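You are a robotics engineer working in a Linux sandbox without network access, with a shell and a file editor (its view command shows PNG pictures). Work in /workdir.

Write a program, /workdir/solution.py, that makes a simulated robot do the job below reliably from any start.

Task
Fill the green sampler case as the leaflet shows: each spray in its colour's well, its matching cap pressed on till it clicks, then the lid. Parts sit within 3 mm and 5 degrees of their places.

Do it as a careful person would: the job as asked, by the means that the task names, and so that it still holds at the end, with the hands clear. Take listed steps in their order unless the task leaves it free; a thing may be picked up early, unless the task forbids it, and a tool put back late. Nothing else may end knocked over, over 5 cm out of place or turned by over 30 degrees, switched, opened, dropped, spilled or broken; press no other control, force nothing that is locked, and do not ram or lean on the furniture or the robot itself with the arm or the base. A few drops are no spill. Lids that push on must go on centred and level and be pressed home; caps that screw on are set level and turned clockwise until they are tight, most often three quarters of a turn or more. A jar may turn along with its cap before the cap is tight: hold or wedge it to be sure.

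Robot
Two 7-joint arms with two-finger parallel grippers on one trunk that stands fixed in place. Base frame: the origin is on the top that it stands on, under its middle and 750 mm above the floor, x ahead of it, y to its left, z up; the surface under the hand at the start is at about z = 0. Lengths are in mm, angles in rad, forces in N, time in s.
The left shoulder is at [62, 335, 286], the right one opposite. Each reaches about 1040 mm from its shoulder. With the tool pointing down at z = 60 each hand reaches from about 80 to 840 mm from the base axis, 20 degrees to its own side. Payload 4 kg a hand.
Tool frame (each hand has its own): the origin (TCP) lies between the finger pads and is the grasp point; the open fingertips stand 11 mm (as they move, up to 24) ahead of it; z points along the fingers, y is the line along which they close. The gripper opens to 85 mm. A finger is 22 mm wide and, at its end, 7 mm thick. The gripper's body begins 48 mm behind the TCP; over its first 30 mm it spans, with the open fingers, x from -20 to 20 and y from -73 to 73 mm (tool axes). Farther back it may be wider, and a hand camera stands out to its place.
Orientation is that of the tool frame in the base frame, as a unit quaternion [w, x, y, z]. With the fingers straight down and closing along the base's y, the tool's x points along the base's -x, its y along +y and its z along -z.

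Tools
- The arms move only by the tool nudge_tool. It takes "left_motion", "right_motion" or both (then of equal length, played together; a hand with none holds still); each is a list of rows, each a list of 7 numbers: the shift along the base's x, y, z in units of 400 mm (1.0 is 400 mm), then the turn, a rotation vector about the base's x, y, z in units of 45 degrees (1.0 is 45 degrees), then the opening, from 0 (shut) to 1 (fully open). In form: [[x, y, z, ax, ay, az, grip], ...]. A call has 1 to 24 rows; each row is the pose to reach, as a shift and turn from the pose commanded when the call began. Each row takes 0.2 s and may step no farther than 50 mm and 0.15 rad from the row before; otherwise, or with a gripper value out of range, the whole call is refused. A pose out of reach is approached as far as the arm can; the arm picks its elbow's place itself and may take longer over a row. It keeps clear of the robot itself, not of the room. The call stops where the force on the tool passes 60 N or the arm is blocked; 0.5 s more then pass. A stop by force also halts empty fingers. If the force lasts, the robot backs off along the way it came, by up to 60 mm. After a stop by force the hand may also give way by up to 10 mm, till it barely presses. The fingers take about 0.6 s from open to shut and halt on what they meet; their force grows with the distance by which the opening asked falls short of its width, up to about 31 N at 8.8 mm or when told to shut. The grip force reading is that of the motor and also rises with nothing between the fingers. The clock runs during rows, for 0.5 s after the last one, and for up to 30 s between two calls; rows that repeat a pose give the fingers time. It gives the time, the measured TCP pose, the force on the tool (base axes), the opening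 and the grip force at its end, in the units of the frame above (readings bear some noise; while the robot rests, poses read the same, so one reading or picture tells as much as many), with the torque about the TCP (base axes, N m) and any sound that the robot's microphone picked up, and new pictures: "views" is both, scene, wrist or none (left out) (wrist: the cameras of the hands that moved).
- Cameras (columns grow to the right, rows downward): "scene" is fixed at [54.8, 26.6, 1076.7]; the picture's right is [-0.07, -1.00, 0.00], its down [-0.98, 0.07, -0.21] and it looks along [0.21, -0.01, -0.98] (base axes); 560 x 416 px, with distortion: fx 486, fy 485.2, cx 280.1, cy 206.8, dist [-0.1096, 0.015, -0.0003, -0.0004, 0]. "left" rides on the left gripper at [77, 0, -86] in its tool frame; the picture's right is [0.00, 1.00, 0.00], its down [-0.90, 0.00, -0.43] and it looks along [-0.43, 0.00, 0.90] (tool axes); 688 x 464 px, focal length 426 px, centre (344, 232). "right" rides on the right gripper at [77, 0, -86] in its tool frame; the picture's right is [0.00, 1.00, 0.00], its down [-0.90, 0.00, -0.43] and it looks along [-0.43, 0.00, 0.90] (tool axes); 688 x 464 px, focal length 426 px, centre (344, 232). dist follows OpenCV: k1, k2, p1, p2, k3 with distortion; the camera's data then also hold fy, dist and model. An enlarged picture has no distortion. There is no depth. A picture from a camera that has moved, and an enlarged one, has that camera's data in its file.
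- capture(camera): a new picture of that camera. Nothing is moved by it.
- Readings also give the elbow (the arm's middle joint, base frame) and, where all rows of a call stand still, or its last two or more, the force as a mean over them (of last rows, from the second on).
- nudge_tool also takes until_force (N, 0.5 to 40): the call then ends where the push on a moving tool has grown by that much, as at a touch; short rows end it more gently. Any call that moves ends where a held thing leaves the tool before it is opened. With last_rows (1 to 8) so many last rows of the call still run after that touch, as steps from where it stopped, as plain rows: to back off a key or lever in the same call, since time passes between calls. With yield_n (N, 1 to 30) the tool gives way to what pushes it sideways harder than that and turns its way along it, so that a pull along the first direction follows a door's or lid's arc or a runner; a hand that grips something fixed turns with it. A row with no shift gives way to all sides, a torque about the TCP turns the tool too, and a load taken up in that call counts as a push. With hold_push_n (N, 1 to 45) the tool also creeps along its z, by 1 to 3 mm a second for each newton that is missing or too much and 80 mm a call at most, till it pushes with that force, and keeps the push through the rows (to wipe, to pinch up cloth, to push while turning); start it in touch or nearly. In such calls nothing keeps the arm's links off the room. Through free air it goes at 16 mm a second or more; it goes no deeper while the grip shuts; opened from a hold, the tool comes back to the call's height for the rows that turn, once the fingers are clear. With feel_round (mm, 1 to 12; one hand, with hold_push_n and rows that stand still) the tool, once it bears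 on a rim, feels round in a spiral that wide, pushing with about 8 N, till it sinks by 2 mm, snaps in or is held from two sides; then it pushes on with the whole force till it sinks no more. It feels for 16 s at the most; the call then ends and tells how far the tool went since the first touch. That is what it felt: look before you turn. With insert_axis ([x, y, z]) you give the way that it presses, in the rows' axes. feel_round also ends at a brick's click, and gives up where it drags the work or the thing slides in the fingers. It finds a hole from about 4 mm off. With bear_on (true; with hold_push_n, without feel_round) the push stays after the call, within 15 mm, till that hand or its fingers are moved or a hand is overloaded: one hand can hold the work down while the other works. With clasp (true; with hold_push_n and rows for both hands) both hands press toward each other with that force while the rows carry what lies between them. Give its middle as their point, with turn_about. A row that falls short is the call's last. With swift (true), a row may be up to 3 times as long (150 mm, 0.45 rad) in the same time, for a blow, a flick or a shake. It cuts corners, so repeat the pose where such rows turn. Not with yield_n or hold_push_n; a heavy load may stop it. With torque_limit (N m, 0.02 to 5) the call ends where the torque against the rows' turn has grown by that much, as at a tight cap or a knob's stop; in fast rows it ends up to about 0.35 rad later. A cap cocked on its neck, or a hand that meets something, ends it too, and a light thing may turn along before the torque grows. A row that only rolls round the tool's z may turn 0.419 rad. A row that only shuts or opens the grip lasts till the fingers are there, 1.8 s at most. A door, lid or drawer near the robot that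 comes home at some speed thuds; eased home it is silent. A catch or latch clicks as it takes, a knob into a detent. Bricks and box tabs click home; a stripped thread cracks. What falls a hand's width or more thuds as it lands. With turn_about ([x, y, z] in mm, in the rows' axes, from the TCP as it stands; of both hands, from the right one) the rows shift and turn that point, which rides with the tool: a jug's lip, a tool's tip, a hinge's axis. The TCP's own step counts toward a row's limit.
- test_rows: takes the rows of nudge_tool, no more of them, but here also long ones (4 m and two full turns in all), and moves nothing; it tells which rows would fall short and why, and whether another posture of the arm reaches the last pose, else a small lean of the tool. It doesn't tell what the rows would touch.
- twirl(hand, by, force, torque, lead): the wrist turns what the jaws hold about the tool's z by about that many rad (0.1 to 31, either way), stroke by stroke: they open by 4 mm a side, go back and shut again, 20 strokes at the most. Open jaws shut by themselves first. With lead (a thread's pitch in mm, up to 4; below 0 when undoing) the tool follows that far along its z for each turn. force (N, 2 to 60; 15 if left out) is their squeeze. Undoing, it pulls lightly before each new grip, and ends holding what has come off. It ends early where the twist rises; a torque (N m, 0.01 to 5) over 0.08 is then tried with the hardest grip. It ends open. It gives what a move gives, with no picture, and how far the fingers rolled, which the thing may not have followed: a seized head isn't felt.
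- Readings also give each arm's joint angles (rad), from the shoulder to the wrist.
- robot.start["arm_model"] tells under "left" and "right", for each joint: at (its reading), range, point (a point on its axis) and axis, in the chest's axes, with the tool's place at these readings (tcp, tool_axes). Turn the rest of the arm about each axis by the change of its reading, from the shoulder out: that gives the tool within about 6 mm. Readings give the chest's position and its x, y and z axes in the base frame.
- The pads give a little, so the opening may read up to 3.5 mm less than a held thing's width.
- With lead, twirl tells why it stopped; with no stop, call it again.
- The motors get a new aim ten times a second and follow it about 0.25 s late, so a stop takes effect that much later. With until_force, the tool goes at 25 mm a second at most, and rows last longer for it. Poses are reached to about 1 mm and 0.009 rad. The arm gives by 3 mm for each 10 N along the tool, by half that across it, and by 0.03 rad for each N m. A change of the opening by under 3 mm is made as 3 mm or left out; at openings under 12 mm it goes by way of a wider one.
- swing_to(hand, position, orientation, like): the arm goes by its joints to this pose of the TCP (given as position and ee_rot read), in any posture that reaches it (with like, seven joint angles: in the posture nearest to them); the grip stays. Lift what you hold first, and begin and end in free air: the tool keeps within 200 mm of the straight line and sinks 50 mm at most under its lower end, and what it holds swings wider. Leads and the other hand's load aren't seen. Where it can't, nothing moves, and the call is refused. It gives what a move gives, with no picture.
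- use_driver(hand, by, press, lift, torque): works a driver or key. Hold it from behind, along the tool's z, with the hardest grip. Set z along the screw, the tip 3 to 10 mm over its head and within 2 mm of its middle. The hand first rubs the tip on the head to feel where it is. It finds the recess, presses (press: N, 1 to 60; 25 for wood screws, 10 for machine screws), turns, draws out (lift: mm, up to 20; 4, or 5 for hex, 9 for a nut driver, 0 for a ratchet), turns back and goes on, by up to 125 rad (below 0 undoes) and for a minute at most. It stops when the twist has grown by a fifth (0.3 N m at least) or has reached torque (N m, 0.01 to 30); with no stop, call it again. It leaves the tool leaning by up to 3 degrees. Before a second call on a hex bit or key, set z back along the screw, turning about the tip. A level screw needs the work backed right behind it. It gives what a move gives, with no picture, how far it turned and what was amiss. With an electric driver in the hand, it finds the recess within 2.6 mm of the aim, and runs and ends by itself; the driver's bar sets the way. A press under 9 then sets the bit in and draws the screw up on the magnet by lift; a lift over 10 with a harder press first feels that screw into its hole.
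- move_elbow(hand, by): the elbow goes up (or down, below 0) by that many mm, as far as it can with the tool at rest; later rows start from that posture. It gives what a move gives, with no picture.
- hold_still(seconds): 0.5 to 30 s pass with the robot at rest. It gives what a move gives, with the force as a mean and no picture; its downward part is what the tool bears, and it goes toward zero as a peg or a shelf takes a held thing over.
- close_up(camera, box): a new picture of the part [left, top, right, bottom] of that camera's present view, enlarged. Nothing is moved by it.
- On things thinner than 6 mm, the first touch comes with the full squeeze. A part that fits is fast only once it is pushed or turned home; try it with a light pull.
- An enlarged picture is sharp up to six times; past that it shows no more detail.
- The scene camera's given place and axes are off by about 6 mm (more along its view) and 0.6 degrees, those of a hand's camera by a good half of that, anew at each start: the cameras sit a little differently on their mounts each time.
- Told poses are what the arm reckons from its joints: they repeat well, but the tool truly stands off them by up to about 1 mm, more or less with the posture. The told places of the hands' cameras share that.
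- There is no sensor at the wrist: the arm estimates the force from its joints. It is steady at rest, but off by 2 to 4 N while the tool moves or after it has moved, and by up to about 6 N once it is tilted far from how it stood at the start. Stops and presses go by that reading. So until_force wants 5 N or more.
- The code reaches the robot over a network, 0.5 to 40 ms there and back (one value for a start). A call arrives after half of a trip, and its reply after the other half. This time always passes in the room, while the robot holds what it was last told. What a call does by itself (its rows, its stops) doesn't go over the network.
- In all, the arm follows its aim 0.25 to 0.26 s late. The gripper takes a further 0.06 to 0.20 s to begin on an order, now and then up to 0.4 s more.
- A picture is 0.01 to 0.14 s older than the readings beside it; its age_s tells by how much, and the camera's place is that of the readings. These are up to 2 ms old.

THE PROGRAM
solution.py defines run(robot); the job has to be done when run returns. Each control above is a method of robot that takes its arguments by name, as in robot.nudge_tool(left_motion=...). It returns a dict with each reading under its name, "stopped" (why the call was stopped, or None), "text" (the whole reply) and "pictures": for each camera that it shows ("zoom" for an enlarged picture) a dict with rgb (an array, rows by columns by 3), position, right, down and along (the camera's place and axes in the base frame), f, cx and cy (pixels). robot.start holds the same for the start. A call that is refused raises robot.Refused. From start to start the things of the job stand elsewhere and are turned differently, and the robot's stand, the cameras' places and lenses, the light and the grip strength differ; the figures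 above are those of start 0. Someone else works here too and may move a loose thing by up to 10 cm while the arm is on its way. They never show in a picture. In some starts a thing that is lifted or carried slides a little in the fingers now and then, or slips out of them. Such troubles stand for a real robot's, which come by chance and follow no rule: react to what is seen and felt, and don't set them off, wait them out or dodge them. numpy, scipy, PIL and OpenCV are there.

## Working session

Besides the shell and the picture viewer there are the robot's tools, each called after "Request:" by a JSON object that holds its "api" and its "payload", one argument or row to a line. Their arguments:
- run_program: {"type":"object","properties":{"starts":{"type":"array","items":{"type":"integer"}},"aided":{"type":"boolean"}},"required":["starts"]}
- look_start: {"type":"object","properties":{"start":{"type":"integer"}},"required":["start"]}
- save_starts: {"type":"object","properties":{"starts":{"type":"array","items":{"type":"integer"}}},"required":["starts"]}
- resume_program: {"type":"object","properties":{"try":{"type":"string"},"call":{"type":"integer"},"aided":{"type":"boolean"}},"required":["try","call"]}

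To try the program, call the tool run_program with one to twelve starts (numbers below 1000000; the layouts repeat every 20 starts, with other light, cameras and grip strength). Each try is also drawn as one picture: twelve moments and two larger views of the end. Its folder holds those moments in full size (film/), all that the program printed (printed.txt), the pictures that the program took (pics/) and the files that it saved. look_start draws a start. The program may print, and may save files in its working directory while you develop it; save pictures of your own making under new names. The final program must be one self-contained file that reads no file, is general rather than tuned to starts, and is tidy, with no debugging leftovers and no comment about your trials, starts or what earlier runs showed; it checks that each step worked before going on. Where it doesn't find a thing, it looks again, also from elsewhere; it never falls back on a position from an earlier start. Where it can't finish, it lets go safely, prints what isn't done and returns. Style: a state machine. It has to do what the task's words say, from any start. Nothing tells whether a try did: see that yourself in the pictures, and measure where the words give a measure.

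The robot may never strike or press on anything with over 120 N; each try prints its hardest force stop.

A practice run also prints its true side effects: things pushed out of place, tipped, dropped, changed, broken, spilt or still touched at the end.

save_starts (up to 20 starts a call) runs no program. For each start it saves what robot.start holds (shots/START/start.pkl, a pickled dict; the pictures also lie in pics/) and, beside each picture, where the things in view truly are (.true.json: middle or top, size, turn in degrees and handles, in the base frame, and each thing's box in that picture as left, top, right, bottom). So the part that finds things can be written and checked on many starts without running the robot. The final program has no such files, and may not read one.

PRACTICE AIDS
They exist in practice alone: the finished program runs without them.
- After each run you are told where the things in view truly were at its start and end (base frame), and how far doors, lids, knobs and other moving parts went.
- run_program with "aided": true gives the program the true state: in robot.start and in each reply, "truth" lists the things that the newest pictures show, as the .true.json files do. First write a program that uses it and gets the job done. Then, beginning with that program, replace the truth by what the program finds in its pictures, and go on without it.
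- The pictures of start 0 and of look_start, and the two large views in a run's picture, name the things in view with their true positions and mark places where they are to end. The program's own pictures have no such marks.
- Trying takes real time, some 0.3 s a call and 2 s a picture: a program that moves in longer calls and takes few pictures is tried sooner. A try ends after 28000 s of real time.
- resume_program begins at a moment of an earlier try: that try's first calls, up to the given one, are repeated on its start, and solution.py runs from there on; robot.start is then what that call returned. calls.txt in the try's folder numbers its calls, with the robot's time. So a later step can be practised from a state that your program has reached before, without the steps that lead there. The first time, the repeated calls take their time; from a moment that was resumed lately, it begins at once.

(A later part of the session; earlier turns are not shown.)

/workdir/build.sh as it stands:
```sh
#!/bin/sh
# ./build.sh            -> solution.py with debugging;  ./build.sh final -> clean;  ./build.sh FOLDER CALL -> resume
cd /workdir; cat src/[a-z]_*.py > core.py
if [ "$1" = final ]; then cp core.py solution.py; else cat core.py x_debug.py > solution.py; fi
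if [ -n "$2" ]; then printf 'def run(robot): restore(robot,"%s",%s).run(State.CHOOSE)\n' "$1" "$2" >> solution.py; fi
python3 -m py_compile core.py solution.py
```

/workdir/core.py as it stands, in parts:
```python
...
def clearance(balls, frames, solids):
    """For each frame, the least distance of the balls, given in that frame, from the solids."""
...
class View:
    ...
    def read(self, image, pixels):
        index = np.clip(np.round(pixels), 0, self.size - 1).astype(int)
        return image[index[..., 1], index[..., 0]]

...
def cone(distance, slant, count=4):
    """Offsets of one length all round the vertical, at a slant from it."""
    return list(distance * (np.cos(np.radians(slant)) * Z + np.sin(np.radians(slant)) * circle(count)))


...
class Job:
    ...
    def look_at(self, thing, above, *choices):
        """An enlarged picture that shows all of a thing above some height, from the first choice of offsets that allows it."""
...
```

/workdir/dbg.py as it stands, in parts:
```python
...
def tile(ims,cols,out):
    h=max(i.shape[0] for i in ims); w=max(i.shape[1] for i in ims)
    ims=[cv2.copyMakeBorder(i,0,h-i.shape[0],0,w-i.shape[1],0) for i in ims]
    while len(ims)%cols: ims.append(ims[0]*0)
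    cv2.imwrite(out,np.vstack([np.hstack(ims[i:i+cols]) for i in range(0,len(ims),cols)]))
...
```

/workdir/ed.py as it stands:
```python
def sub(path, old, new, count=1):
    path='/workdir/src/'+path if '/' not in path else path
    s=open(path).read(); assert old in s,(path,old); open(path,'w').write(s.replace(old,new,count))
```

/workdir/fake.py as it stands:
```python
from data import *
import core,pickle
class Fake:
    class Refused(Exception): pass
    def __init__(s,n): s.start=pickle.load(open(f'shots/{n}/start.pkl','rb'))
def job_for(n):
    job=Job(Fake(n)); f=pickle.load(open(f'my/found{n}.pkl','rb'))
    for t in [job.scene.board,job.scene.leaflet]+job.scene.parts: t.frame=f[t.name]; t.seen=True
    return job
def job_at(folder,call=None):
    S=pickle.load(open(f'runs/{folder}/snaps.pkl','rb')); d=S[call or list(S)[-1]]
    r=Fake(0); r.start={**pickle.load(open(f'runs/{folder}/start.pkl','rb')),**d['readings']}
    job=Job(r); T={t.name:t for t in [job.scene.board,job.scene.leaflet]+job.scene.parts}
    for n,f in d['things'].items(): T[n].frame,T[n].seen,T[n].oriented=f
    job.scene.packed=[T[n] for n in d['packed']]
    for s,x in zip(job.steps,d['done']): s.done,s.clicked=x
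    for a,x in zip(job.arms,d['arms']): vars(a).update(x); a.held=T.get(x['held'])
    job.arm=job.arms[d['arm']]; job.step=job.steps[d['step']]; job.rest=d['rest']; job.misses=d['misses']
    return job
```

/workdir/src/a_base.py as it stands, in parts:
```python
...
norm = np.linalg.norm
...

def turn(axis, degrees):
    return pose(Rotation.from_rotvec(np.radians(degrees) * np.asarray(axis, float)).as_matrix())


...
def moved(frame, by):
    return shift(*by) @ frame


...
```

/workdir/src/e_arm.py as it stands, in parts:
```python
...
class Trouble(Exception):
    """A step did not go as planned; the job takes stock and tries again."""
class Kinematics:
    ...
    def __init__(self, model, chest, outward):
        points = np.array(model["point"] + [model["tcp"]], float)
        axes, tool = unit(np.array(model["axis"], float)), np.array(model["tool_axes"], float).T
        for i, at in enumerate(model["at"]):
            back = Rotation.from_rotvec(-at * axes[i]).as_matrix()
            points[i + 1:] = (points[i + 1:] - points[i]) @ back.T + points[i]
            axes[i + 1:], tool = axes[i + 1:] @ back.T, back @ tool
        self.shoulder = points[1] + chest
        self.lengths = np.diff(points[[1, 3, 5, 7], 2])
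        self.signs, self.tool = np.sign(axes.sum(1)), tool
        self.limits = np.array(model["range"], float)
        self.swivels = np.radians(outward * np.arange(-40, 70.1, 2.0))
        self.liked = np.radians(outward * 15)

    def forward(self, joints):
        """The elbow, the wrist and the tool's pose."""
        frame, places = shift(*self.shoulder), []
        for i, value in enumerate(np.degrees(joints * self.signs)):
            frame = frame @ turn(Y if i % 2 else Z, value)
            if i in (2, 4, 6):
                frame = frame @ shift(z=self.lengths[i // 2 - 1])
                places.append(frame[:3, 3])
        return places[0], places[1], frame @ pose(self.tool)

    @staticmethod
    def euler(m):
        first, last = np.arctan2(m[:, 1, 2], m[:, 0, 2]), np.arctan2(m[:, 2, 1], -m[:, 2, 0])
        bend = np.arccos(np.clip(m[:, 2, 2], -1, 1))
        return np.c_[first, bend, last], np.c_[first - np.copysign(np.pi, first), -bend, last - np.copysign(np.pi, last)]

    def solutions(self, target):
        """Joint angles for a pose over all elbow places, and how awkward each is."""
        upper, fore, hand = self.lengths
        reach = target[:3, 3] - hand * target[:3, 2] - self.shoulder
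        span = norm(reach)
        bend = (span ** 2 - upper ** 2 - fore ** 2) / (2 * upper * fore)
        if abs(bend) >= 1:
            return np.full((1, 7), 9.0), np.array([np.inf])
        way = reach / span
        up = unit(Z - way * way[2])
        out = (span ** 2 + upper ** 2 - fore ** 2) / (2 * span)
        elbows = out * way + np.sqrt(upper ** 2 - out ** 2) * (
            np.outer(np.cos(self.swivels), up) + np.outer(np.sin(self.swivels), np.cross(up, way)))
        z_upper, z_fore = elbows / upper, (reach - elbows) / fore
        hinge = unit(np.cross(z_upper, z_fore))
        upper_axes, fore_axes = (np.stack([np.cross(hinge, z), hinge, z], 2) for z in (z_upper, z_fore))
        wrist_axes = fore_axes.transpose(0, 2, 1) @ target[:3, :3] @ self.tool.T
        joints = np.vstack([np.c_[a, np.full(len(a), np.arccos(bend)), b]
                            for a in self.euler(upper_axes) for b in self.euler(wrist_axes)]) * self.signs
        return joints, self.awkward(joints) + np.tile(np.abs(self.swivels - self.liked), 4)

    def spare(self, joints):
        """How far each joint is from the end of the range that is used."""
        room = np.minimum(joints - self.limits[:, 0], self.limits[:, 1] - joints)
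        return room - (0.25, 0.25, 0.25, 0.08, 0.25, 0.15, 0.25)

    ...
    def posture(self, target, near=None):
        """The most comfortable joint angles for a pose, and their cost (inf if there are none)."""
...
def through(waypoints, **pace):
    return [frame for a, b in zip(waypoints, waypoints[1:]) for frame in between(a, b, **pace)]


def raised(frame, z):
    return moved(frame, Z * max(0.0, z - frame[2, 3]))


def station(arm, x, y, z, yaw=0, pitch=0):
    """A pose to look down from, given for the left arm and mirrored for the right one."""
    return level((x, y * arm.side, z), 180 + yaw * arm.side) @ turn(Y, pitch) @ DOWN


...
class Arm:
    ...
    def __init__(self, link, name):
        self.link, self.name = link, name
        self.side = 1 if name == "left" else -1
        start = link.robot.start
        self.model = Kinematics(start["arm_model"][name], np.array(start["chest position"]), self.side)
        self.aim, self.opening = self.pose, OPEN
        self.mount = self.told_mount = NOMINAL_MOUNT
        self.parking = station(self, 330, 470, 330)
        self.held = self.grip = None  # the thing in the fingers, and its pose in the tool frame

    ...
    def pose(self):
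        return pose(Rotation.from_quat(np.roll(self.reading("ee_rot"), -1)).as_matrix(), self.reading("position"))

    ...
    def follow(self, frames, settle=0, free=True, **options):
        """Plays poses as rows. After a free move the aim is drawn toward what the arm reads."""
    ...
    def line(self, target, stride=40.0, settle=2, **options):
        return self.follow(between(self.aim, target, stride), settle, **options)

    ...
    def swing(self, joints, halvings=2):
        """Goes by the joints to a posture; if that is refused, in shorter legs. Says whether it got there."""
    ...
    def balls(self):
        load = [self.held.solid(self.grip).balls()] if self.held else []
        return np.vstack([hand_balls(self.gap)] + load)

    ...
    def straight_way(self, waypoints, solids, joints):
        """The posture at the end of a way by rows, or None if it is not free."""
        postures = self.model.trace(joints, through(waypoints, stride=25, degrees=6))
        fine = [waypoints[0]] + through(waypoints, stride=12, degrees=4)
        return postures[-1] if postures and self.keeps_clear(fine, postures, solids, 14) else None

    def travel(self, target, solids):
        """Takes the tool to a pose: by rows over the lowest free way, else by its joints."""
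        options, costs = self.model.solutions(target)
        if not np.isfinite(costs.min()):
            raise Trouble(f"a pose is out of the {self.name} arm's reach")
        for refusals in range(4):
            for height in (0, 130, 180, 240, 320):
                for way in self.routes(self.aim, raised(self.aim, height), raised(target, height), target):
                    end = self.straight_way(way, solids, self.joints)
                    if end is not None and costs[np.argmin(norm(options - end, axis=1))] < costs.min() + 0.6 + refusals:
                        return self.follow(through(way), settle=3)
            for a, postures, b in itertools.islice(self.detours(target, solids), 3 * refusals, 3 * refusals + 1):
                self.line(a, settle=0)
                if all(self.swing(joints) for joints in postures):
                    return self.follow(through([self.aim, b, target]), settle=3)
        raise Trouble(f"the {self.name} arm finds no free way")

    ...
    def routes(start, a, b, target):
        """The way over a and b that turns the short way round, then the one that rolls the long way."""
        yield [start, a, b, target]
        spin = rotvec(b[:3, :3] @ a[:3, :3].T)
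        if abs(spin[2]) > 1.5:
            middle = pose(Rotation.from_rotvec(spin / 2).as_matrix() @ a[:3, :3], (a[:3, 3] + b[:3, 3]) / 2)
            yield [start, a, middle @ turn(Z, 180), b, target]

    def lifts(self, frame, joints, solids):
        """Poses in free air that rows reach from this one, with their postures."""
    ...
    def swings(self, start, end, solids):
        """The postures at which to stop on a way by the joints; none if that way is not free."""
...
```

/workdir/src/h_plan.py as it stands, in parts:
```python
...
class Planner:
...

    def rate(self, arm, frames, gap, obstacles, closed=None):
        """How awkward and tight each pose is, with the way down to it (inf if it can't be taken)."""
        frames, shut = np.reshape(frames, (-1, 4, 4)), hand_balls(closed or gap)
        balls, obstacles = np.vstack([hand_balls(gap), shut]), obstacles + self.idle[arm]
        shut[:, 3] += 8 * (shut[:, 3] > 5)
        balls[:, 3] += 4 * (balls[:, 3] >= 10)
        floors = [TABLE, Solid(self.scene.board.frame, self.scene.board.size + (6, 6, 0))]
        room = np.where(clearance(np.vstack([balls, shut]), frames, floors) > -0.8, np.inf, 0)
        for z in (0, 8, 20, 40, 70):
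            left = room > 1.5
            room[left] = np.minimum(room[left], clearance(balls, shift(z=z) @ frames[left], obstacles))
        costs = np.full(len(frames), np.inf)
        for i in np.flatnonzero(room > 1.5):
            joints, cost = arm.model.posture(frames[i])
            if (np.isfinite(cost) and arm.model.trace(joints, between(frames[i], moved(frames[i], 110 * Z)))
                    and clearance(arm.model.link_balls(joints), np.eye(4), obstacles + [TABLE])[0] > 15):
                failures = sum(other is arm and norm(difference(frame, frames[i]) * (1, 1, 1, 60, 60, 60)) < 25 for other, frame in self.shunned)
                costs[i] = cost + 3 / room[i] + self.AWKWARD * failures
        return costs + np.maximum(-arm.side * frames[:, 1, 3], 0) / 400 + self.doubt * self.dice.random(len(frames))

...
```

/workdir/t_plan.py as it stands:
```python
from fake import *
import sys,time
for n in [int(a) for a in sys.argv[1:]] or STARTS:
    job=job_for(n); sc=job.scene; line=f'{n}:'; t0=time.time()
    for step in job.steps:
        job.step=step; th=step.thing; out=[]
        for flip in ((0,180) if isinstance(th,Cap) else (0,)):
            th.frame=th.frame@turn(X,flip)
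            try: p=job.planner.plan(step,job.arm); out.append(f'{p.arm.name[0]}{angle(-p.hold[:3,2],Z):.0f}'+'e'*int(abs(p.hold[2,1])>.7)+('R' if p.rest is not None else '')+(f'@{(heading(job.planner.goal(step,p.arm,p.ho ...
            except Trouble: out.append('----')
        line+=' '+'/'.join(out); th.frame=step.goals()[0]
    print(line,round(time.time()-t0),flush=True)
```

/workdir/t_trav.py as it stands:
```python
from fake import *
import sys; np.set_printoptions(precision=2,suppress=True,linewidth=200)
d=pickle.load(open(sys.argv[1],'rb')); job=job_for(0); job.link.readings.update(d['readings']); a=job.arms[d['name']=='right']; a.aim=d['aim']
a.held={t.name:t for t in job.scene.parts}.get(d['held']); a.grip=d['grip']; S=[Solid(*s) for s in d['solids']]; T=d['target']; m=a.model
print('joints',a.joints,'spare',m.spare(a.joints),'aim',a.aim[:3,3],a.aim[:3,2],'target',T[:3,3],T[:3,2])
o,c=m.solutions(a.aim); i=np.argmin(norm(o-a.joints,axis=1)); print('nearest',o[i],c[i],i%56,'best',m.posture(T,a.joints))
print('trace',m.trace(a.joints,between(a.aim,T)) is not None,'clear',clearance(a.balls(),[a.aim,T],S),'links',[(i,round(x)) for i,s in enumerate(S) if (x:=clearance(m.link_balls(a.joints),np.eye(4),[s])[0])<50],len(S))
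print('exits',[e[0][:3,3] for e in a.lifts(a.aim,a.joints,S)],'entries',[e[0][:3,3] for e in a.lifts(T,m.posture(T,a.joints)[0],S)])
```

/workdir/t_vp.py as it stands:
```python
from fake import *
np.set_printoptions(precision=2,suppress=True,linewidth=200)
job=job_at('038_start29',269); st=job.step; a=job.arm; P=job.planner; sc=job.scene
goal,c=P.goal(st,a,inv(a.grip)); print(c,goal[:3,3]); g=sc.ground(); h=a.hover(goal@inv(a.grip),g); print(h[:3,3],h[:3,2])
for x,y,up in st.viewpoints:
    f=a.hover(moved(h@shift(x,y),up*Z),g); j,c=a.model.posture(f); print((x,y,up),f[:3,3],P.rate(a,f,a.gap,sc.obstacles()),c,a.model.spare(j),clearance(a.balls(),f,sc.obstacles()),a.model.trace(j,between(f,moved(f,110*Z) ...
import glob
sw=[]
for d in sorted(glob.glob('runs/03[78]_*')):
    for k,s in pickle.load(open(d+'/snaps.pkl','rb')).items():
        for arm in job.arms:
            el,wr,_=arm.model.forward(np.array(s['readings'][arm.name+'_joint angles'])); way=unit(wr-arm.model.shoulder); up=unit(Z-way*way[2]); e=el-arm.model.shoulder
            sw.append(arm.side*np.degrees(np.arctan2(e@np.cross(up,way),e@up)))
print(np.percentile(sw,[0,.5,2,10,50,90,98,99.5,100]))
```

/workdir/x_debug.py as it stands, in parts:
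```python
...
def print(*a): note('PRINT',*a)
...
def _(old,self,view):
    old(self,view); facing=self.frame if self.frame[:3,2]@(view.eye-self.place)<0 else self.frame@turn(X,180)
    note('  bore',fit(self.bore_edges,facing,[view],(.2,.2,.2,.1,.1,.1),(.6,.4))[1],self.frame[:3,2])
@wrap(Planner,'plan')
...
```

```bash
cd /workdir && sed -i 's/fit(self.bore_edges,facing,\[view\],(.2,.2,.2,.1,.1,.1),(.6,.4))\[1\]/self.bore_contrast(view,facing)/' x_debug.py && python3 - <<'E'
from ed import sub
sub('h_plan.py','''    def rate(self, arm, frames, gap, obstacles, closed=None):
        """How awkward and tight each pose is, with the way down to it (inf if it can't be taken)."""''',
'''    def rate(self, arm, frames, gap, obstacles, closed=None):
        """How awkward and tight each pose is (inf if it can't be taken); where the fingers close, with the way down to it."""''')
sub('h_plan.py','''moved(frames[i], 110 * Z)''','''moved(frames[i], (110 if closed else 10) * Z)''')
sub('e_arm.py','''        self.swivels = np.radians(outward * np.arange(-40, 70.1, 2.0))
        self.liked = np.radians(outward * 15)
''','''        outwards = np.arange(-70, 130, 2.5)
        self.swivels = np.radians(outward * outwards)
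        self.swivel_costs = np.where(np.abs(outwards - 15) <= 55, np.radians(np.abs(outwards - 15)), np.inf)
''')
sub('e_arm.py','''np.tile(np.abs(self.swivels - self.liked), 4)''','''np.tile(self.swivel_costs, 4)''')
sub('e_arm.py','''            frame = frame @ turn(Y if i % 2 else Z, value)
''','''            frame = frame @ turn(Y if i % 2 else Z, value)
''')
sub('a_base.py','''def turn(axis, degrees):
    return pose(Rotation.from_rotvec(np.radians(degrees) * np.asarray(axis, float)).as_matrix())''','''def turn(axis, degrees):
    return pose(cv2.Rodrigues(np.radians(degrees) * np.asarray(axis, float))[0])''')
s=open('src/e_arm.py').read()
i=s.index('        for refusals in range(4):'); j=s.index('    @staticmethod\n    def routes')
s=s[:i]+'''        for tries in range(4):
            for height in (0, 130, 180, 240, 320):
                for way in self.routes(self.aim, raised(self.aim, height), raised(target, height), target):
                    end = self.straight_way(way, solids, self.joints)
                    if end is not None and costs[np.argmin(norm(options - end, axis=1))] < costs.min() + 0.6 + tries:
                        return self.follow(through(way), settle=3)
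            for a, postures, b in itertools.islice(self.detours(target, solids, tries), 1):
                self.line(a, settle=0)
                if all(self.swing(joints) for joints in postures):
                    return self.follow(through([self.aim, b, target]), settle=3)
        raise Trouble(f"the {self.name} arm finds no free way")

    def detours(self, target, solids, tries):
        """Ways by the joints: a pose in free air to begin at, the postures to pass, and one to end at.

        The first try goes directly or by a usual posture; later ones by postures drawn at random.
        """
        start, end = self.joints, self.model.posture(target, self.joints)[0]
        exits, entries = self.lifts(self.aim, start, solids), self.lifts(target, end, solids)
        if tries == 0:
            for (a, at_a), (b, at_b) in sorted(itertools.product(exits, entries), key=lambda ends: ends[0][0][2, 3] + ends[1][0][2, 3]):
                if postures := self.swings(at_a, at_b, solids):
                    yield a, postures, b
            hubs = [self.model.posture(station(self, 380, 250, z, yaw))[0] for z in (330, 480) for yaw in (0, 100, -100)]
        else:
            hubs = start + (end - start) * self.dice.uniform(0.2, 0.8, (120, 1)) + self.dice.normal(0, 0.2 + 0.2 * tries, (120, 7))
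            hubs = [hub for hub in hubs[self.model.spare(hubs).min(1) > 0] if np.isfinite(self.model.posture(self.model.forward(hub)[2])[1])
                    and clearance(self.balls(), self.model.forward(hub)[2], solids)[0] >= 60]
        for hub in hubs:
            out = next(((a, leg) for a, at_a in exits if (leg := self.swings(at_a, hub, solids))), None)
            back = out and next(((b, leg) for b, at_b in entries if (leg := self.swings(hub, at_b, solids))), None)
            if back:
                yield out[0], out[1] + back[1], back[0]

'''+s[j:]
open('src/e_arm.py','w').write(s)
sub('e_arm.py','''        self.held = self.grip = None  #''','''        self.dice = np.random.default_rng(0)
        self.held = self.grip = None  #''')
E
./build.sh; cat >> t_trav.py <<'E'
import time
for k in range(4):
    t=time.time(); r=next(a.detours(T,S,k),None); print(k,round(time.time()-t,1),r and (r[0][:3,3],[m.forward(j)[2][:3,3].round() for j in r[1]]))
E
for f in 038_start22/travel727 038_start27/travel625 038_start28/travel575 038_start28/travel595; do echo $f; python3 t_trav.py runs/$f.pkl | tail -4; done; python3 t_vp.py | head -8
```

```text
038_start22/travel727
0 0.4 None
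1 0.7 (array([438.91,   1.08, 265.79]), [array([ 433., -303.,  447.]), array([ 328., -311.,  258.]), array([438., -78., 158.]), array([387.,  98., 266.])])
2 0.6 (array([438.91,   1.08, 265.79]), [array([ 500., -284.,  791.]), array([ 338., -180.,  815.]), array([493., -84., 375.]), array([387.,  98., 166.])])
3 0.6 (array([438.91,   1.08, 265.79]), [array([619., 121., 349.]), array([393., 563., 284.]), array([449., 450., 187.]), array([387.,  98., 166.])])
038_start27/travel625
0 0.6 None
1 4.3 None
2 2.5 None
3 3.0 None
038_start28/travel575
0 0.4 (array([377.47, 229.84, 296.33]), [array([299., 117., 155.]), array([302.,  73., 217.])])
1 0.6 (array([364.6, 127.3, 165.1]), [array([ 250., -278.,  380.]), array([267.,  -6., 167.])])
2 0.6 (array([364.6, 127.3, 165.1]), [array([125.,  69., 469.]), array([136., -21., 216.]), array([194., -10., 165.]), array([267.,  -6., 207.])])
3 0.5 (array([364.6, 127.3, 305.1]), [array([617., -93., 491.]), array([ 367.,    0., 1110.]), array([ 440., -236.,  567.]), array([267.,  -6., 167.])])
038_start28/travel595
0 0.1 (array([364.6, 127.1, 160.6]), [array([330., 470., 330.])])
1 0.5 (array([364.6, 127.1, 160.6]), [array([566., 403., 411.]), array([330., 470., 330.])])
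2 0.4 (array([364.6, 127.1, 160.6]), [array([275.,  50., 461.]), array([330., 470., 330.])])
3 0.4 (array([364.6, 127.1, 160.6]), [array([435., 418., 446.]), array([330., 470., 330.])])
0.662671414799113 [325.53  60.92  94.54]
[340.43  65.58 143.88] [-0.56 -0.18 -0.81]
(0, 55, 25) [356.5   12.99 169.27] [0.37] 0.28467250048885384 [2.24 1.03 2.48 0.97 2.76 0.18 2.26] [54.91] False
(0, -55, 25) [324.36 118.18 168.49] [1.11] 0.764057087584851 [2.04 0.89 2.51 0.65 2.68 0.06 2.12] [54.38] False
(0, 25, 45) [347.74  41.68 189.06] [0.71] 0.553839930422748 [2.18 1.02 2.49 0.87 2.73 0.11 2.21] [60.] False
(0, -25, 45) [333.13  89.49 188.71] [1.04] 0.766821872287552 [2.09 0.95 2.5  0.73 2.7  0.06 2.15] [60.] False
(0, 0, 10) [340.43  65.58 153.88] [0.62] 0.3474396233013394 [2.14 0.95 2.5  0.85 2.72 0.16 2.2 ] [27.43] False
(0, 0, 60) [340.43  65.58 203.88] [1.] 0.7870538268017325 [2.13 1.   2.49 0.78 2.71 0.05 2.17] [60.] False
```

```bash
cd /workdir && python3 - <<'E'
from ed import sub
sub('e_arm.py','''            hubs = [hub for hub in hubs[self.model.spare(hubs).min(1) > 0] if np.isfinite(self.model.posture(self.model.forward(hub)[2])[1])
                    and clearance(self.balls(), self.model.forward(hub)[2], solids)[0] >= 60]
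''','''            hubs = sorted((hub for hub in hubs[self.model.spare(hubs).min(1) > 0]
                           if clearance(self.balls(), self.model.forward(hub)[2], solids)[0] >= 60),
                          key=lambda hub: norm(hub - start) + norm(hub - end))
''')
E
./build.sh; for f in 038_start22/travel727 038_start28/travel575; do echo $f; python3 t_trav.py runs/$f.pkl | tail -4; done; python3 t_plan.py 5 8; python3 - <<'E'
from fake import *
import time
for n in (5,8,15,6,12):
    job=job_for(n); job.go=lambda *a:None; job.sight=lambda t:True; job.engage=lambda a:None
    print(n,[(bool(job.look_at(c,0,cone(210,17,12))),bool(job.look_at(c,0,cone(300,27,12)))) for c in job.scene.caps])
E
```

```text
038_start22/travel727
0 0.4 None
1 0.8 (array([438.91,   1.08, 265.79]), [array([ 558., -327.,  449.]), array([ 413., -283.,  202.]), array([445., -59., 151.]), array([387.,  98., 206.])])
2 0.6 (array([438.91,   1.08, 265.79]), [array([ 500., -301.,  446.]), array([ 542., -211.,  438.]), array([552.,  34., 279.]), array([387.,  98., 346.])])
3 0.6 (array([438.91,   1.08, 265.79]), [array([ 448., -200.,  533.]), array([ 333., -219.,  903.]), array([  41.,  293., 1313.]), array([ 410.,   33., 1151.]), array([643., -46., 756.]), array([595.,  17., 386.]), array([387.,  98., 266.])])
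038_start28/travel575
0 0.4 (array([377.47, 229.84, 296.33]), [array([299., 117., 155.]), array([302.,  73., 217.])])
1 0.5 (array([364.6, 127.3, 305.1]), [array([256.,  87., 194.]), array([267.,  -6., 167.])])
2 0.4 (array([364.6, 127.3, 225.1]), [array([355.,  70., 184.]), array([365.,  15., 318.]), array([267.,  -6., 167.])])
3 0.4 (array([364.6, 127.3, 165.1]), [array([ 135., -133.,  354.]), array([160., -73., 149.]), array([267.,  -6., 267.])])
5: l0 r0 r0 r0 r0 r0 l90R/l90R l90eR/l90eR r130R/r50R l42@80/l90R l90R/l90R r0 21
8: l0 r0 r0 l15 r0 r0 l52@120/r52@240 l90R/l90R l25@0/l155R l42@0/l90R l90R/l52@350 r0 21
5 [(True, True), (True, True), (False, True), (True, True), (True, True)]
8 [(True, True), (True, True), (True, True), (True, True), (True, True)]
15 [(True, True), (True, True), (True, True), (True, True), (True, True)]
6 [(True, True), (True, True), (True, True), (True, True), (False, False)]
12 [(True, True), (True, True), (True, True), (True, True), (True, True)]
```

Request:
{"api": "run_program", "payload": {
  "starts": [20,22,24,28,29,36,37,25,31,34,35,21],
  "aided": true
}}

```text
start 20: the program ran to its end; ended at 891 s after 457 calls; force stops 0; side effects: none; picture: runs/039_start20/film.png
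truly, at the start (base frame, mm): sampler case middle [284.0, 73.0, 25.0], turned -162.0 degrees; foam insert middle [469.0, 359.0, 32.0], turned -129.0 degrees; sampler lid middle [417.0, -188.0, 44.0], turned -90.0 degrees; yellow sample spray middle [275.0, 202.0, 44.0], turned -90.0 degrees; pink sample spray middle [274.0, 346.0, 44.0], turned -90.0 degrees; purple sample spray middle [275.0, 154.0, 44.0], turned -90.0 degrees; blue sample spray middle [274.0, 298.0, 44.0], turned -90.0 degrees; orange sample spray middle [275.0, 250.0, 44.0], turned -90.0 degrees; yellow spray cap middle [361.0, -80.0, 18.0], turned -169.0 degrees; pink spray cap middle [226.0, -283.0, 18.0], turned 167.0 degrees; purple spray cap middle [175.0, -137.0, 8.0], turned -166.0 degrees; blue spray cap middle [364.0, -289.0, 18.0], turned -174.0 degrees; orange spray cap middle [177.0, -55.0, 9.0], turned 172.0 degrees; sampler leaflet middle [622.0, 0.0, 133.0], turned -87.0 degrees; sampler kit board middle [333.0, 46.0, 11.0], turned -90.0 degrees
truly, at the end (base frame, mm): sampler case middle [278.0, 75.0, 25.0], turned -162.0 degrees; foam insert middle [278.0, 75.0, 35.0], turned -162.0 degrees; sampler lid middle [278.0, 76.0, 76.0], turned 18.0 degrees; yellow sample spray middle [339.0, 96.0, 67.0], turned -148.0 degrees; pink sample spray middle [308.0, 85.0, 67.0], turned 106.0 degrees; purple sample spray middle [278.0, 76.0, 67.0], turned -147.0 degrees; blue sample spray middle [247.0, 66.0, 67.0], turned 106.0 degrees; orange sample spray middle [217.0, 56.0, 67.0], turned 155.0 degrees; yellow spray cap middle [339.0, 96.0, 95.0], turned -18.0 degrees; pink spray cap middle [308.0, 85.0, 95.0], turned 63.0 degrees; purple spray cap middle [278.0, 76.0, 95.0],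 turned -17.0 degrees; blue spray cap middle [247.0, 66.0, 95.0], turned -137.0 degrees; orange spray cap middle [217.0, 56.0, 95.0], turned -121.0 degrees

start 22: the program ran to its end; ended at 1035 s after 521 calls; force stops 0; side effects: none; picture: runs/039_start22/film.png
truly, at the start (base frame, mm): sampler case middle [365.0, 25.0, 25.0], turned 28.0 degrees; foam insert middle [486.0, 332.0, 30.0], turned 23.0 degrees; sampler lid middle [381.0, -199.0, 44.0], turned 95.0 degrees; yellow sample spray middle [275.0, 199.0, 44.0], turned -90.0 degrees; pink sample spray middle [276.0, 343.0, 44.0], turned -90.0 degrees; purple sample spray middle [275.0, 151.0, 44.0], turned -90.0 degrees; yellow spray cap middle [290.0, -250.0, 18.0], turned -98.0 degrees; pink spray cap middle [362.0, -72.0, 18.0], turned 134.0 degrees; purple spray cap middle [187.0, -185.0, 9.0], turned -159.0 degrees; blue spray cap middle [228.0, -136.0, 18.0], turned -94.0 degrees; orange spray cap middle [262.0, -310.0, 9.0], turned -158.0 degrees; sampler leaflet middle [606.0, 20.0, 133.0], turned -88.0 degrees; sampler kit board middle [333.0, 43.0, 11.0], turned -90.0 degrees
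truly, at the end (base frame, mm): sampler case middle [361.0, 25.0, 25.0], turned 28.0 degrees; foam insert middle [362.0, 26.0, 35.0], turned -152.0 degrees; sampler lid middle [362.0, 27.0, 76.0], turned -152.0 degrees; yellow sample spray middle [418.0, 56.0, 67.0], turned 50.0 degrees; pink sample spray middle [390.0, 41.0, 67.0], turned 102.0 degrees; purple sample spray middle [361.0, 26.0, 67.0], turned -130.0 degrees; blue sample spray middle [333.0, 12.0, 67.0], turned 103.0 degrees; orange sample spray middle [305.0, -5.0, 67.0], turned 138.0 degrees; yellow spray cap middle [418.0, 56.0, 95.0], turned 73.0 degrees; pink spray cap middle [390.0, 41.0, 95.0], turned 14.0 degrees; purple spray cap middle [361.0, 26.0, 95.0], turned -167.0 degrees; blue spray cap middle [333.0, 12.0, 95.0], turned 62.0 degrees; orange spray cap middle [305.0, -5.0, 95.0], turned -169.0 degrees

start 24: the program ran to its end; ended at 775 s after 343 calls; force stops 0; side effects: none; picture: runs/039_start24/film.png
truly, at the start (base frame, mm): sampler case middle [280.0, 39.0, 25.0], turned -44.0 degrees; foam insert middle [388.0, 359.0, 32.0], turned -102.0 degrees; sampler lid middle [388.0, -180.0, 44.0], turned -91.0 degrees; yellow sample spray middle [258.0, 214.0, 44.0], turned -91.0 degrees; pink sample spray middle [262.0, 358.0, 44.0], turned -91.0 degrees; purple sample spray middle [257.0, 166.0, 44.0], turned -91.0 degrees; blue sample spray middle [260.0, 310.0, 44.0], turned -91.0 degrees; orange sample spray middle [259.0, 262.0, 44.0], turned -91.0 degrees; yellow spray cap middle [196.0, -208.0, 18.0], turned 175.0 degrees; pink spray cap middle [185.0, -264.0, 18.0], turned -62.0 degrees; purple spray cap middle [303.0, -75.0, 18.0],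 turned -6.0 degrees; blue spray cap middle [292.0, -269.0, 18.0], turned -25.0 degrees; orange spray cap middle [243.0, -309.0, 9.0], turned -8.0 degrees; sampler leaflet middle [608.0, 41.0, 133.0], turned -95.0 degrees; sampler kit board middle [311.0, 57.0, 11.0], turned -91.0 degrees
truly, at the end (base frame, mm): sampler case middle [277.0, 42.0, 25.0], turned -44.0 degrees; foam insert middle [277.0, 43.0, 35.0], turned 136.0 degrees; sampler lid middle [388.0, -180.0, 44.0], turned -91.0 degrees; yellow sample spray middle [324.0, -1.0, 67.0], turned -53.0 degrees; pink sample spray middle [300.0, 21.0, 67.0], turned 68.0 degrees; purple sample spray middle [277.0, 43.0, 67.0], turned 110.0 degrees; blue sample spray middle [254.0, 66.0, 67.0], turned -135.0 degrees; orange sample spray middle [231.0, 88.0, 67.0], turned -24.0 degrees; yellow spray cap middle [324.0, -1.0, 95.0], turned -29.0 degrees; pink spray cap middle [183.0, -265.0, 18.0], turned -152.0 degrees; purple spray cap middle [303.0, -77.0, 18.0], turned -96.0 degrees; blue spray cap middle [291.0, -271.0, 18.0], turned -115.0 degrees; orange spray cap middle [243.0, -309.0, 9.0], turned -8.0 degrees

start 28: the program ran to its end; ended at 905 s after 455 calls; force stops 0; side effects: none; picture: runs/039_start28/film.png
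truly, at the start (base frame, mm): sampler case middle [318.0, -37.0, 25.0], turned 77.0 degrees; foam insert middle [322.0, 292.0, 32.0], turned 142.0 degrees; sampler lid middle [361.0, -236.0, 44.0], turned -90.0 degrees; yellow sample spray middle [220.0, 155.0, 44.0], turned -90.0 degrees; pink sample spray middle [219.0, 299.0, 44.0], turned -90.0 degrees; purple sample spray middle [220.0, 107.0, 44.0], turned -90.0 degrees; blue sample spray middle [219.0, 251.0, 44.0], turned -90.0 degrees; orange sample spray middle [220.0, 203.0, 44.0], turned -90.0 degrees; yellow spray cap middle [300.0, 136.0, 18.0], turned -162.0 degrees; pink spray cap middle [273.0, -279.0, 18.0], turned -12.0 degrees; purple spray cap middle [125.0, -289.0, 11.0], turned -156.0 degrees; blue spray cap middle [182.0, -270.0, 18.0], turned 58.0 degrees; orange spray cap middle [198.0, -149.0, 18.0], turned 165.0 degrees; sampler leaflet middle [559.0, -61.0, 133.0], turned -84.0 degrees; sampler kit board middle [278.0, -1.0, 11.0], turned -90.0 degrees
truly, at the end (base frame, mm): sampler case middle [316.0, -33.0, 25.0], turned 77.0 degrees; foam insert middle [316.0, -32.0, 35.0], turned 77.0 degrees; sampler lid middle [316.0, -31.0, 76.0], turned 77.0 degrees; yellow sample spray middle [301.0, -94.0, 67.0], turned -106.0 degrees; pink sample spray middle [308.0, -62.0, 67.0], turned 44.0 degrees; purple sample spray middle [315.0, -31.0, 67.0], turned 167.0 degrees; blue sample spray middle [323.0, -1.0, 67.0], turned -96.0 degrees; orange sample spray middle [330.0, 31.0, 67.0], turned 146.0 degrees; yellow spray cap middle [301.0, -94.0, 95.0], turned -129.0 degrees; pink spray cap middle [308.0, -62.0, 95.0], turned 91.0 degrees; purple spray cap middle [315.0, -31.0, 95.0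], turned -119.0 degrees; blue spray cap middle [323.0, -1.0, 95.0], turned 91.0 degrees; orange spray cap middle [330.0, 31.0, 95.0], turned 121.0 degrees

start 29: the program ran to its end; ended at 793 s after 415 calls; force stops 0; side effects: none; picture: runs/039_start29/film.png
truly, at the start (base frame, mm): sampler case middle [349.0, 71.0, 25.0], turned 17.0 degrees; foam insert middle [417.0, 360.0, 32.0], turned -165.0 degrees; sampler lid middle [441.0, -132.0, 44.0], turned -93.0 degrees; yellow sample spray middle [273.0, 206.0, 44.0], turned -90.0 degrees; pink sample spray middle [273.0, 350.0, 44.0], turned -90.0 degrees; purple sample spray middle [273.0, 158.0, 44.0], turned -90.0 degrees; blue sample spray middle [273.0, 302.0, 44.0], turned -90.0 degrees; orange sample spray middle [273.0, 254.0, 44.0], turned -90.0 degrees; yellow spray cap middle [345.0, -107.0, 17.0], turned 20.0 degrees; pink spray cap middle [177.0, -250.0, 9.0], turned 145.0 degrees; purple spray cap middle [329.0, -285.0, 18.0], turned 88.0 degrees; blue spray cap middle [207.0, -317.0, 9.0], turned -98.0 degrees; orange spray cap middle [205.0, -169.0, 17.0], turned -40.0 degrees; sampler leaflet middle [599.0, 81.0, 133.0], turned -95.0 degrees; sampler kit board middle [331.0, 50.0, 11.0], turned -90.0 degrees
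truly, at the end (base frame, mm): sampler case middle [360.0, 74.0, 25.0], turned 17.0 degrees; foam insert middle [360.0, 75.0, 35.0], turned 17.0 degrees; sampler lid middle [360.0, 75.0, 76.0], turned 17.0 degrees; yellow sample spray middle [299.0, 58.0, 67.0], turned -134.0 degrees; pink sample spray middle [330.0, 67.0, 67.0], turned -93.0 degrees; purple sample spray middle [361.0, 75.0, 67.0], turned 17.0 degrees; blue sample spray middle [392.0, 84.0, 67.0], turned -89.0 degrees; orange sample spray middle [423.0, 93.0, 67.0], turned -54.0 degrees; yellow spray cap middle [299.0, 58.0, 95.0], turned 172.0 degrees; pink spray cap middle [330.0, 67.0, 95.0], turned 16.0 degrees; purple spray cap middle [361.0, 75.0, 95.0], turned 33.0 degrees; blue spray cap middle [392.0, 84.0, 95.0], turned 2.0 degrees; orange spray cap middle [423.0, 93.0, 95.0], turned 32.0 degrees

start 36: the program ran to its end; ended at 876 s after 435 calls; force stops 0; side effects: none; picture: runs/039_start36/film.png
truly, at the start (base frame, mm): sampler case middle [262.0, -9.0, 25.0], turned -15.0 degrees; foam insert middle [417.0, 302.0, 32.0], turned 93.0 degrees; sampler lid middle [414.0, -153.0, 44.0], turned 81.0 degrees; yellow sample spray middle [259.0, 202.0, 44.0], turned -91.0 degrees; pink sample spray middle [261.0, 346.0, 44.0], turned -91.0 degrees; purple sample spray middle [258.0, 154.0, 44.0], turned -91.0 degrees; blue sample spray middle [260.0, 298.0, 44.0], turned -91.0 degrees; orange sample spray middle [260.0, 250.0, 44.0], turned -91.0 degrees; yellow spray cap middle [334.0, 206.0, 18.0], turned -160.0 degrees; pink spray cap middle [301.0, -269.0, 18.0], turned 156.0 degrees; purple spray cap middle [287.0, -90.0, 18.0], turned 148.0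 degrees; blue spray cap middle [228.0, -308.0, 9.0], turned 101.0 degrees; orange spray cap middle [359.0, -317.0, 9.0], turned -59.0 degrees; sampler leaflet middle [585.0, 76.0, 133.0], turned -86.0 degrees; sampler kit board middle [314.0, 45.0, 11.0], turned -91.0 degrees
truly, at the end (base frame, mm): sampler case middle [261.0, -4.0, 25.0], turned -15.0 degrees; foam insert middle [262.0, -4.0, 35.0], turned 165.0 degrees; sampler lid middle [262.0, -3.0, 76.0], turned 165.0 degrees; yellow sample spray middle [324.0, -20.0, 67.0], turned 128.0 degrees; pink sample spray middle [293.0, -12.0, 67.0], turned 54.0 degrees; purple sample spray middle [262.0, -3.0, 67.0], turned 153.0 degrees; blue sample spray middle [231.0, 5.0, 67.0], turned -50.0 degrees; orange sample spray middle [199.0, 13.0, 67.0], turned -118.0 degrees; yellow spray cap middle [324.0, -20.0, 95.0], turned 10.0 degrees; pink spray cap middle [293.0, -12.0, 95.0], turned -89.0 degrees; purple spray cap middle [262.0, -3.0, 95.0], turned 91.0 degrees; blue spray cap middle [231.0, 5.0, 95.0], turned 86.0 degrees; orange spray cap middle [199.0, 13.0, 95.0], turned 142.0 degrees

start 37: the program ran to its end; ended at 869 s after 439 calls; force stops 0; side effects: none; picture: runs/039_start37/film.png
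truly, at the start (base frame, mm): sampler case middle [286.0, 78.0, 25.0], turned -24.0 degrees; foam insert middle [457.0, 355.0, 32.0], turned -141.0 degrees; sampler lid middle [480.0, -220.0, 43.0], turned -14.0 degrees; yellow sample spray middle [273.0, 206.0, 44.0], turned -90.0 degrees; pink sample spray middle [273.0, 350.0, 44.0], turned -90.0 degrees; purple sample spray middle [273.0, 158.0, 44.0], turned -90.0 degrees; blue sample spray middle [273.0, 302.0, 44.0], turned -90.0 degrees; orange sample spray middle [273.0, 254.0, 44.0], turned -90.0 degrees; yellow spray cap middle [363.0, -107.0, 18.0], turned 107.0 degrees; pink spray cap middle [447.0, -346.0, 9.0], turned -27.0 degrees; purple spray cap middle [204.0, 192.0, 18.0], turned -148.0 degrees; orange spray cap middle [325.0, -207.0, 18.0], turned -72.0 degrees; sampler leaflet middle [594.0, 53.0, 133.0], turned -88.0 degrees; sampler kit board middle [331.0, 50.0, 11.0], turned -90.0 degrees
truly, at the end (base frame, mm): sampler case middle [273.0, 81.0, 25.0], turned -24.0 degrees; foam insert middle [272.0, 81.0, 35.0], turned 156.0 degrees; sampler lid middle [272.0, 81.0, 76.0], turned 157.0 degrees; yellow sample spray middle [330.0, 56.0, 67.0], turned 142.0 degrees; pink sample spray middle [301.0, 68.0, 67.0], turned 86.0 degrees; purple sample spray middle [272.0, 80.0, 67.0], turned -126.0 degrees; blue sample spray middle [242.0, 94.0, 67.0], turned 99.0 degrees; orange sample spray middle [213.0, 106.0, 67.0], turned -93.0 degrees; yellow spray cap middle [330.0, 56.0, 95.0], turned -38.0 degrees; pink spray cap middle [301.0, 68.0, 95.0], turned -99.0 degrees; purple spray cap middle [272.0, 80.0, 95.0], turned -9.0 degrees; blue spray cap middle [242.0, 94.0, 95.0], turned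 171.0 degrees; orange spray cap middle [213.0, 106.0, 95.0], turned -109.0 degrees

start 25: the program ran to its end; ended at 854 s after 450 calls; force stops 0; side effects: none; picture: runs/039_start25/film.png
truly, at the start (base frame, mm): sampler case middle [212.0, 40.0, 25.0], turned 170.0 degrees; foam insert middle [320.0, 254.0, 32.0], turned -89.0 degrees; sampler lid middle [418.0, -268.0, 44.0], turned 2.0 degrees; yellow sample spray middle [223.0, 156.0, 44.0], turned -90.0 degrees; pink sample spray middle [223.0, 300.0, 44.0], turned -90.0 degrees; purple sample spray middle [223.0, 108.0, 44.0], turned -90.0 degrees; blue sample spray middle [223.0, 252.0, 44.0], turned -90.0 degrees; orange sample spray middle [223.0, 204.0, 44.0], turned -90.0 degrees; yellow spray cap middle [256.0, -291.0, 17.0], turned 87.0 degrees; pink spray cap middle [133.0, -193.0, 9.0], turned -137.0 degrees; purple spray cap middle [132.0, -354.0, 8.0], turned -125.0 degrees; blue spray cap middle [311.0, -184.0, 17.0], turned 79.0 degrees; orange spray cap middle [273.0, -221.0, 17.0], turned 45.0 degrees; sampler leaflet middle [555.0, 58.0, 133.0], turned -86.0 degrees; sampler kit board middle [281.0, 0.0, 11.0], turned -90.0 degrees
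truly, at the end (base frame, mm): sampler case middle [220.0, 44.0, 25.0], turned 170.0 degrees; foam insert middle [221.0, 45.0, 35.0], turned -10.0 degrees; sampler lid middle [222.0, 45.0, 76.0], turned 170.0 degrees; yellow sample spray middle [158.0, 56.0, 67.0], turned 155.0 degrees; purple sample spray middle [221.0, 45.0, 67.0], turned 55.0 degrees

start 31: the program ran to its end; ended at 919 s after 474 calls; force stops 0; side effects: none; picture: runs/039_start31/film.png
truly, at the start (base frame, mm): sampler case middle [317.0, -2.0, 25.0], turned -56.0 degrees; foam insert middle [324.0, 225.0, 32.0], turned 132.0 degrees; sampler lid middle [335.0, -222.0, 44.0], turned 16.0 degrees; yellow sample spray middle [223.0, 156.0, 44.0], turned -90.0 degrees; pink sample spray middle [223.0, 300.0, 44.0], turned -90.0 degrees; purple sample spray middle [223.0, 108.0, 44.0], turned -90.0 degrees; blue sample spray middle [223.0, 252.0, 44.0], turned -90.0 degrees; orange sample spray middle [223.0, 204.0, 44.0], turned -90.0 degrees; yellow spray cap middle [216.0, -316.0, 18.0], turned 74.0 degrees; pink spray cap middle [186.0, -264.0, 18.0], turned 59.0 degrees; purple spray cap middle [426.0, -297.0, 11.0], turned 12.0 degrees; blue spray cap middle [322.0, -359.0, 9.0], turned -59.0 degrees; orange spray cap middle [221.0, -116.0, 18.0], turned 82.0 degrees; sampler leaflet middle [551.0, -89.0, 133.0], turned -90.0 degrees; sampler kit board middle [281.0, 0.0, 11.0], turned -90.0 degrees
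truly, at the end (base frame, mm): sampler case middle [320.0, 2.0, 25.0], turned -56.0 degrees; foam insert middle [321.0, 2.0, 35.0], turned 124.0 degrees; sampler lid middle [322.0, 2.0, 76.0], turned 124.0 degrees; yellow sample spray middle [357.0, -51.0, 67.0], turned -13.0 degrees; pink sample spray middle [340.0, -25.0, 67.0], turned 97.0 degrees; purple sample spray middle [322.0, 3.0, 67.0], turned -162.0 degrees; blue sample spray middle [304.0, 29.0, 67.0], turned -79.0 degrees; orange sample spray middle [286.0, 56.0, 67.0], turned 38.0 degrees; yellow spray cap middle [357.0, -51.0, 95.0], turned -80.0 degrees; pink spray cap middle [340.0, -25.0, 95.0], turned -140.0 degrees; purple spray cap middle [322.0, 3.0, 95.0], turned -41.0 degrees; blue spray cap middle [304.0, 29.0, 95.0], turned 139.0 degrees; orange spray cap middle [286.0, 56.0, 95.0], turned 139.0 degrees

start 34: the program ran to its end; ended at 911 s after 469 calls; force stops 0; side effects: none; picture: runs/039_start34/film.png
truly, at the start (base frame, mm): sampler case middle [382.0, 42.0, 25.0], turned -132.0 degrees; foam insert middle [394.0, 206.0, 32.0], turned 144.0 degrees; sampler lid middle [405.0, -209.0, 44.0], turned -74.0 degrees; yellow sample spray middle [274.0, 200.0, 44.0], turned -90.0 degrees; pink sample spray middle [274.0, 344.0, 44.0], turned -90.0 degrees; purple sample spray middle [274.0, 152.0, 44.0], turned -90.0 degrees; blue sample spray middle [274.0, 296.0, 44.0], turned -90.0 degrees; orange sample spray middle [274.0, 248.0, 44.0], turned -90.0 degrees; yellow spray cap middle [250.0, -140.0, 18.0], turned -48.0 degrees; pink spray cap middle [233.0, -322.0, 9.0], turned 1.0 degrees; purple spray cap middle [185.0, -113.0, 11.0], turned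 135.0 degrees; blue spray cap middle [185.0, -221.0, 8.0], turned 175.0 degrees; orange spray cap middle [318.0, -175.0, 18.0], turned 11.0 degrees; sampler leaflet middle [607.0, 32.0, 133.0], turned -87.0 degrees; sampler kit board middle [331.0, 44.0, 11.0], turned -90.0 degrees
truly, at the end (base frame, mm): sampler case middle [388.0, 49.0, 25.0], turned -132.0 degrees; foam insert middle [388.0, 50.0, 35.0], turned 48.0 degrees; sampler lid middle [388.0, 50.0, 76.0], turned 48.0 degrees; yellow sample spray middle [346.0, 2.0, 67.0], turned 3.0 degrees; pink sample spray middle [367.0, 27.0, 67.0], turned -60.0 degrees; purple sample spray middle [388.0, 50.0, 67.0], turned 48.0 degrees; blue sample spray middle [410.0, 74.0, 67.0], turned -53.0 degrees; orange sample spray middle [432.0, 98.0, 67.0], turned -23.0 degrees; yellow spray cap middle [346.0, 2.0, 95.0], turned -146.0 degrees; pink spray cap middle [367.0, 27.0, 95.0], turned 65.0 degrees; purple spray cap middle [388.0, 50.0, 95.0], turned -87.0 degrees; blue spray cap middle [410.0, 74.0, 95.0], turned 33.0 degrees; orange spray cap middle [432.0, 98.0, 95.0], turned 54.0 degrees

start 35: the program ran to its end; ended at 878 s after 458 calls; force stops 0; side effects: none; picture: runs/039_start35/film.png
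truly, at the start (base frame, mm): sampler case middle [223.0, 21.0, 25.0], turned 136.0 degrees; foam insert middle [351.0, 231.0, 32.0], turned 94.0 degrees; sampler lid middle [364.0, -205.0, 44.0], turned -91.0 degrees; yellow sample spray middle [229.0, 188.0, 44.0], turned -91.0 degrees; pink sample spray middle [231.0, 332.0, 44.0], turned -91.0 degrees; purple sample spray middle [229.0, 140.0, 44.0], turned -91.0 degrees; blue sample spray middle [231.0, 284.0, 44.0], turned -91.0 degrees; orange sample spray middle [230.0, 236.0, 44.0], turned -91.0 degrees; yellow spray cap middle [214.0, -168.0, 18.0], turned 20.0 degrees; pink spray cap middle [299.0, -303.0, 18.0], turned 17.0 degrees; purple spray cap middle [257.0, -111.0, 18.0], turned 6.0 degrees; blue spray cap middle [173.0, -117.0, 18.0], turned -108.0 degrees; orange spray cap middle [125.0, -277.0, 11.0], turned 161.0 degrees; sampler leaflet middle [548.0, -16.0, 133.0], turned -90.0 degrees; sampler kit board middle [285.0, 31.0, 11.0], turned -91.0 degrees
truly, at the end (base frame, mm): sampler case middle [217.0, 20.0, 25.0], turned 135.0 degrees; foam insert middle [217.0, 21.0, 35.0], turned 135.0 degrees; sampler lid middle [217.0, 22.0, 76.0], turned 135.0 degrees; yellow sample spray middle [262.0, -24.0, 67.0], turned 1.0 degrees; pink sample spray middle [239.0, -2.0, 67.0], turned 122.0 degrees; purple sample spray middle [216.0, 21.0, 67.0], turned 0.0 degrees; blue sample spray middle [194.0, 44.0, 67.0], turned -66.0 degrees; orange sample spray middle [171.0, 66.0, 67.0], turned 149.0 degrees; yellow spray cap middle [262.0, -24.0, 95.0], turned -29.0 degrees; pink spray cap middle [239.0, -2.0, 95.0], turned 150.0 degrees; purple spray cap middle [216.0, 21.0, 95.0], turned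 150.0 degrees; blue spray cap middle [194.0, 44.0, 95.0], turned 108.0 degrees

start 21: the program ran to its end; ended at 890 s after 443 calls; force stops 0; side effects: none; picture: runs/039_start21/film.png
truly, at the start (base frame, mm): sampler case middle [327.0, 53.0, 25.0], turned 136.0 degrees; foam insert middle [323.0, 314.0, 32.0], turned -112.0 degrees; sampler lid middle [362.0, -226.0, 44.0], turned -90.0 degrees; yellow sample spray middle [222.0, 165.0, 44.0], turned -90.0 degrees; pink sample spray middle [223.0, 309.0, 44.0], turned -90.0 degrees; purple sample spray middle [222.0, 117.0, 44.0], turned -90.0 degrees; blue sample spray middle [223.0, 261.0, 44.0], turned -90.0 degrees; orange sample spray middle [222.0, 213.0, 44.0], turned -90.0 degrees; yellow spray cap middle [259.0, -172.0, 18.0], turned -153.0 degrees; pink spray cap middle [215.0, -320.0, 18.0], turned -19.0 degrees; purple spray cap middle [117.0, -125.0, 8.0], turned -145.0 degrees; blue spray cap middle [284.0, -344.0, 8.0], turned -93.0 degrees; orange spray cap middle [166.0, -224.0, 18.0], turned -152.0 degrees; sampler leaflet middle [561.0, 56.0, 133.0], turned -86.0 degrees; sampler kit board middle [280.0, 9.0, 11.0], turned -90.0 degrees
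truly, at the end (base frame, mm): sampler case middle [322.0, 55.0, 25.0], turned 136.0 degrees; foam insert middle [321.0, 55.0, 35.0], turned 136.0 degrees; sampler lid middle [321.0, 56.0, 76.0], turned 136.0 degrees; yellow sample spray middle [367.0, 12.0, 67.0], turned 29.0 degrees; pink sample spray middle [343.0, 33.0, 67.0], turned -84.0 degrees; purple sample spray middle [321.0, 55.0, 67.0], turned 86.0 degrees; blue sample spray middle [298.0, 77.0, 67.0], turned -41.0 degrees; orange sample spray middle [275.0, 101.0, 67.0], turned 36.0 degrees; yellow spray cap middle [367.0, 12.0, 95.0], turned -68.0 degrees; pink spray cap middle [343.0, 33.0, 95.0], turned 151.0 degrees; purple spray cap middle [321.0, 55.0, 95.0], turned -17.0 degrees; blue spray cap middle [298.0, 77.0, 95.0], turned -149.0 degrees; orange spray cap middle [275.0, 101.0, 95.0], turned 140.0 degrees
```

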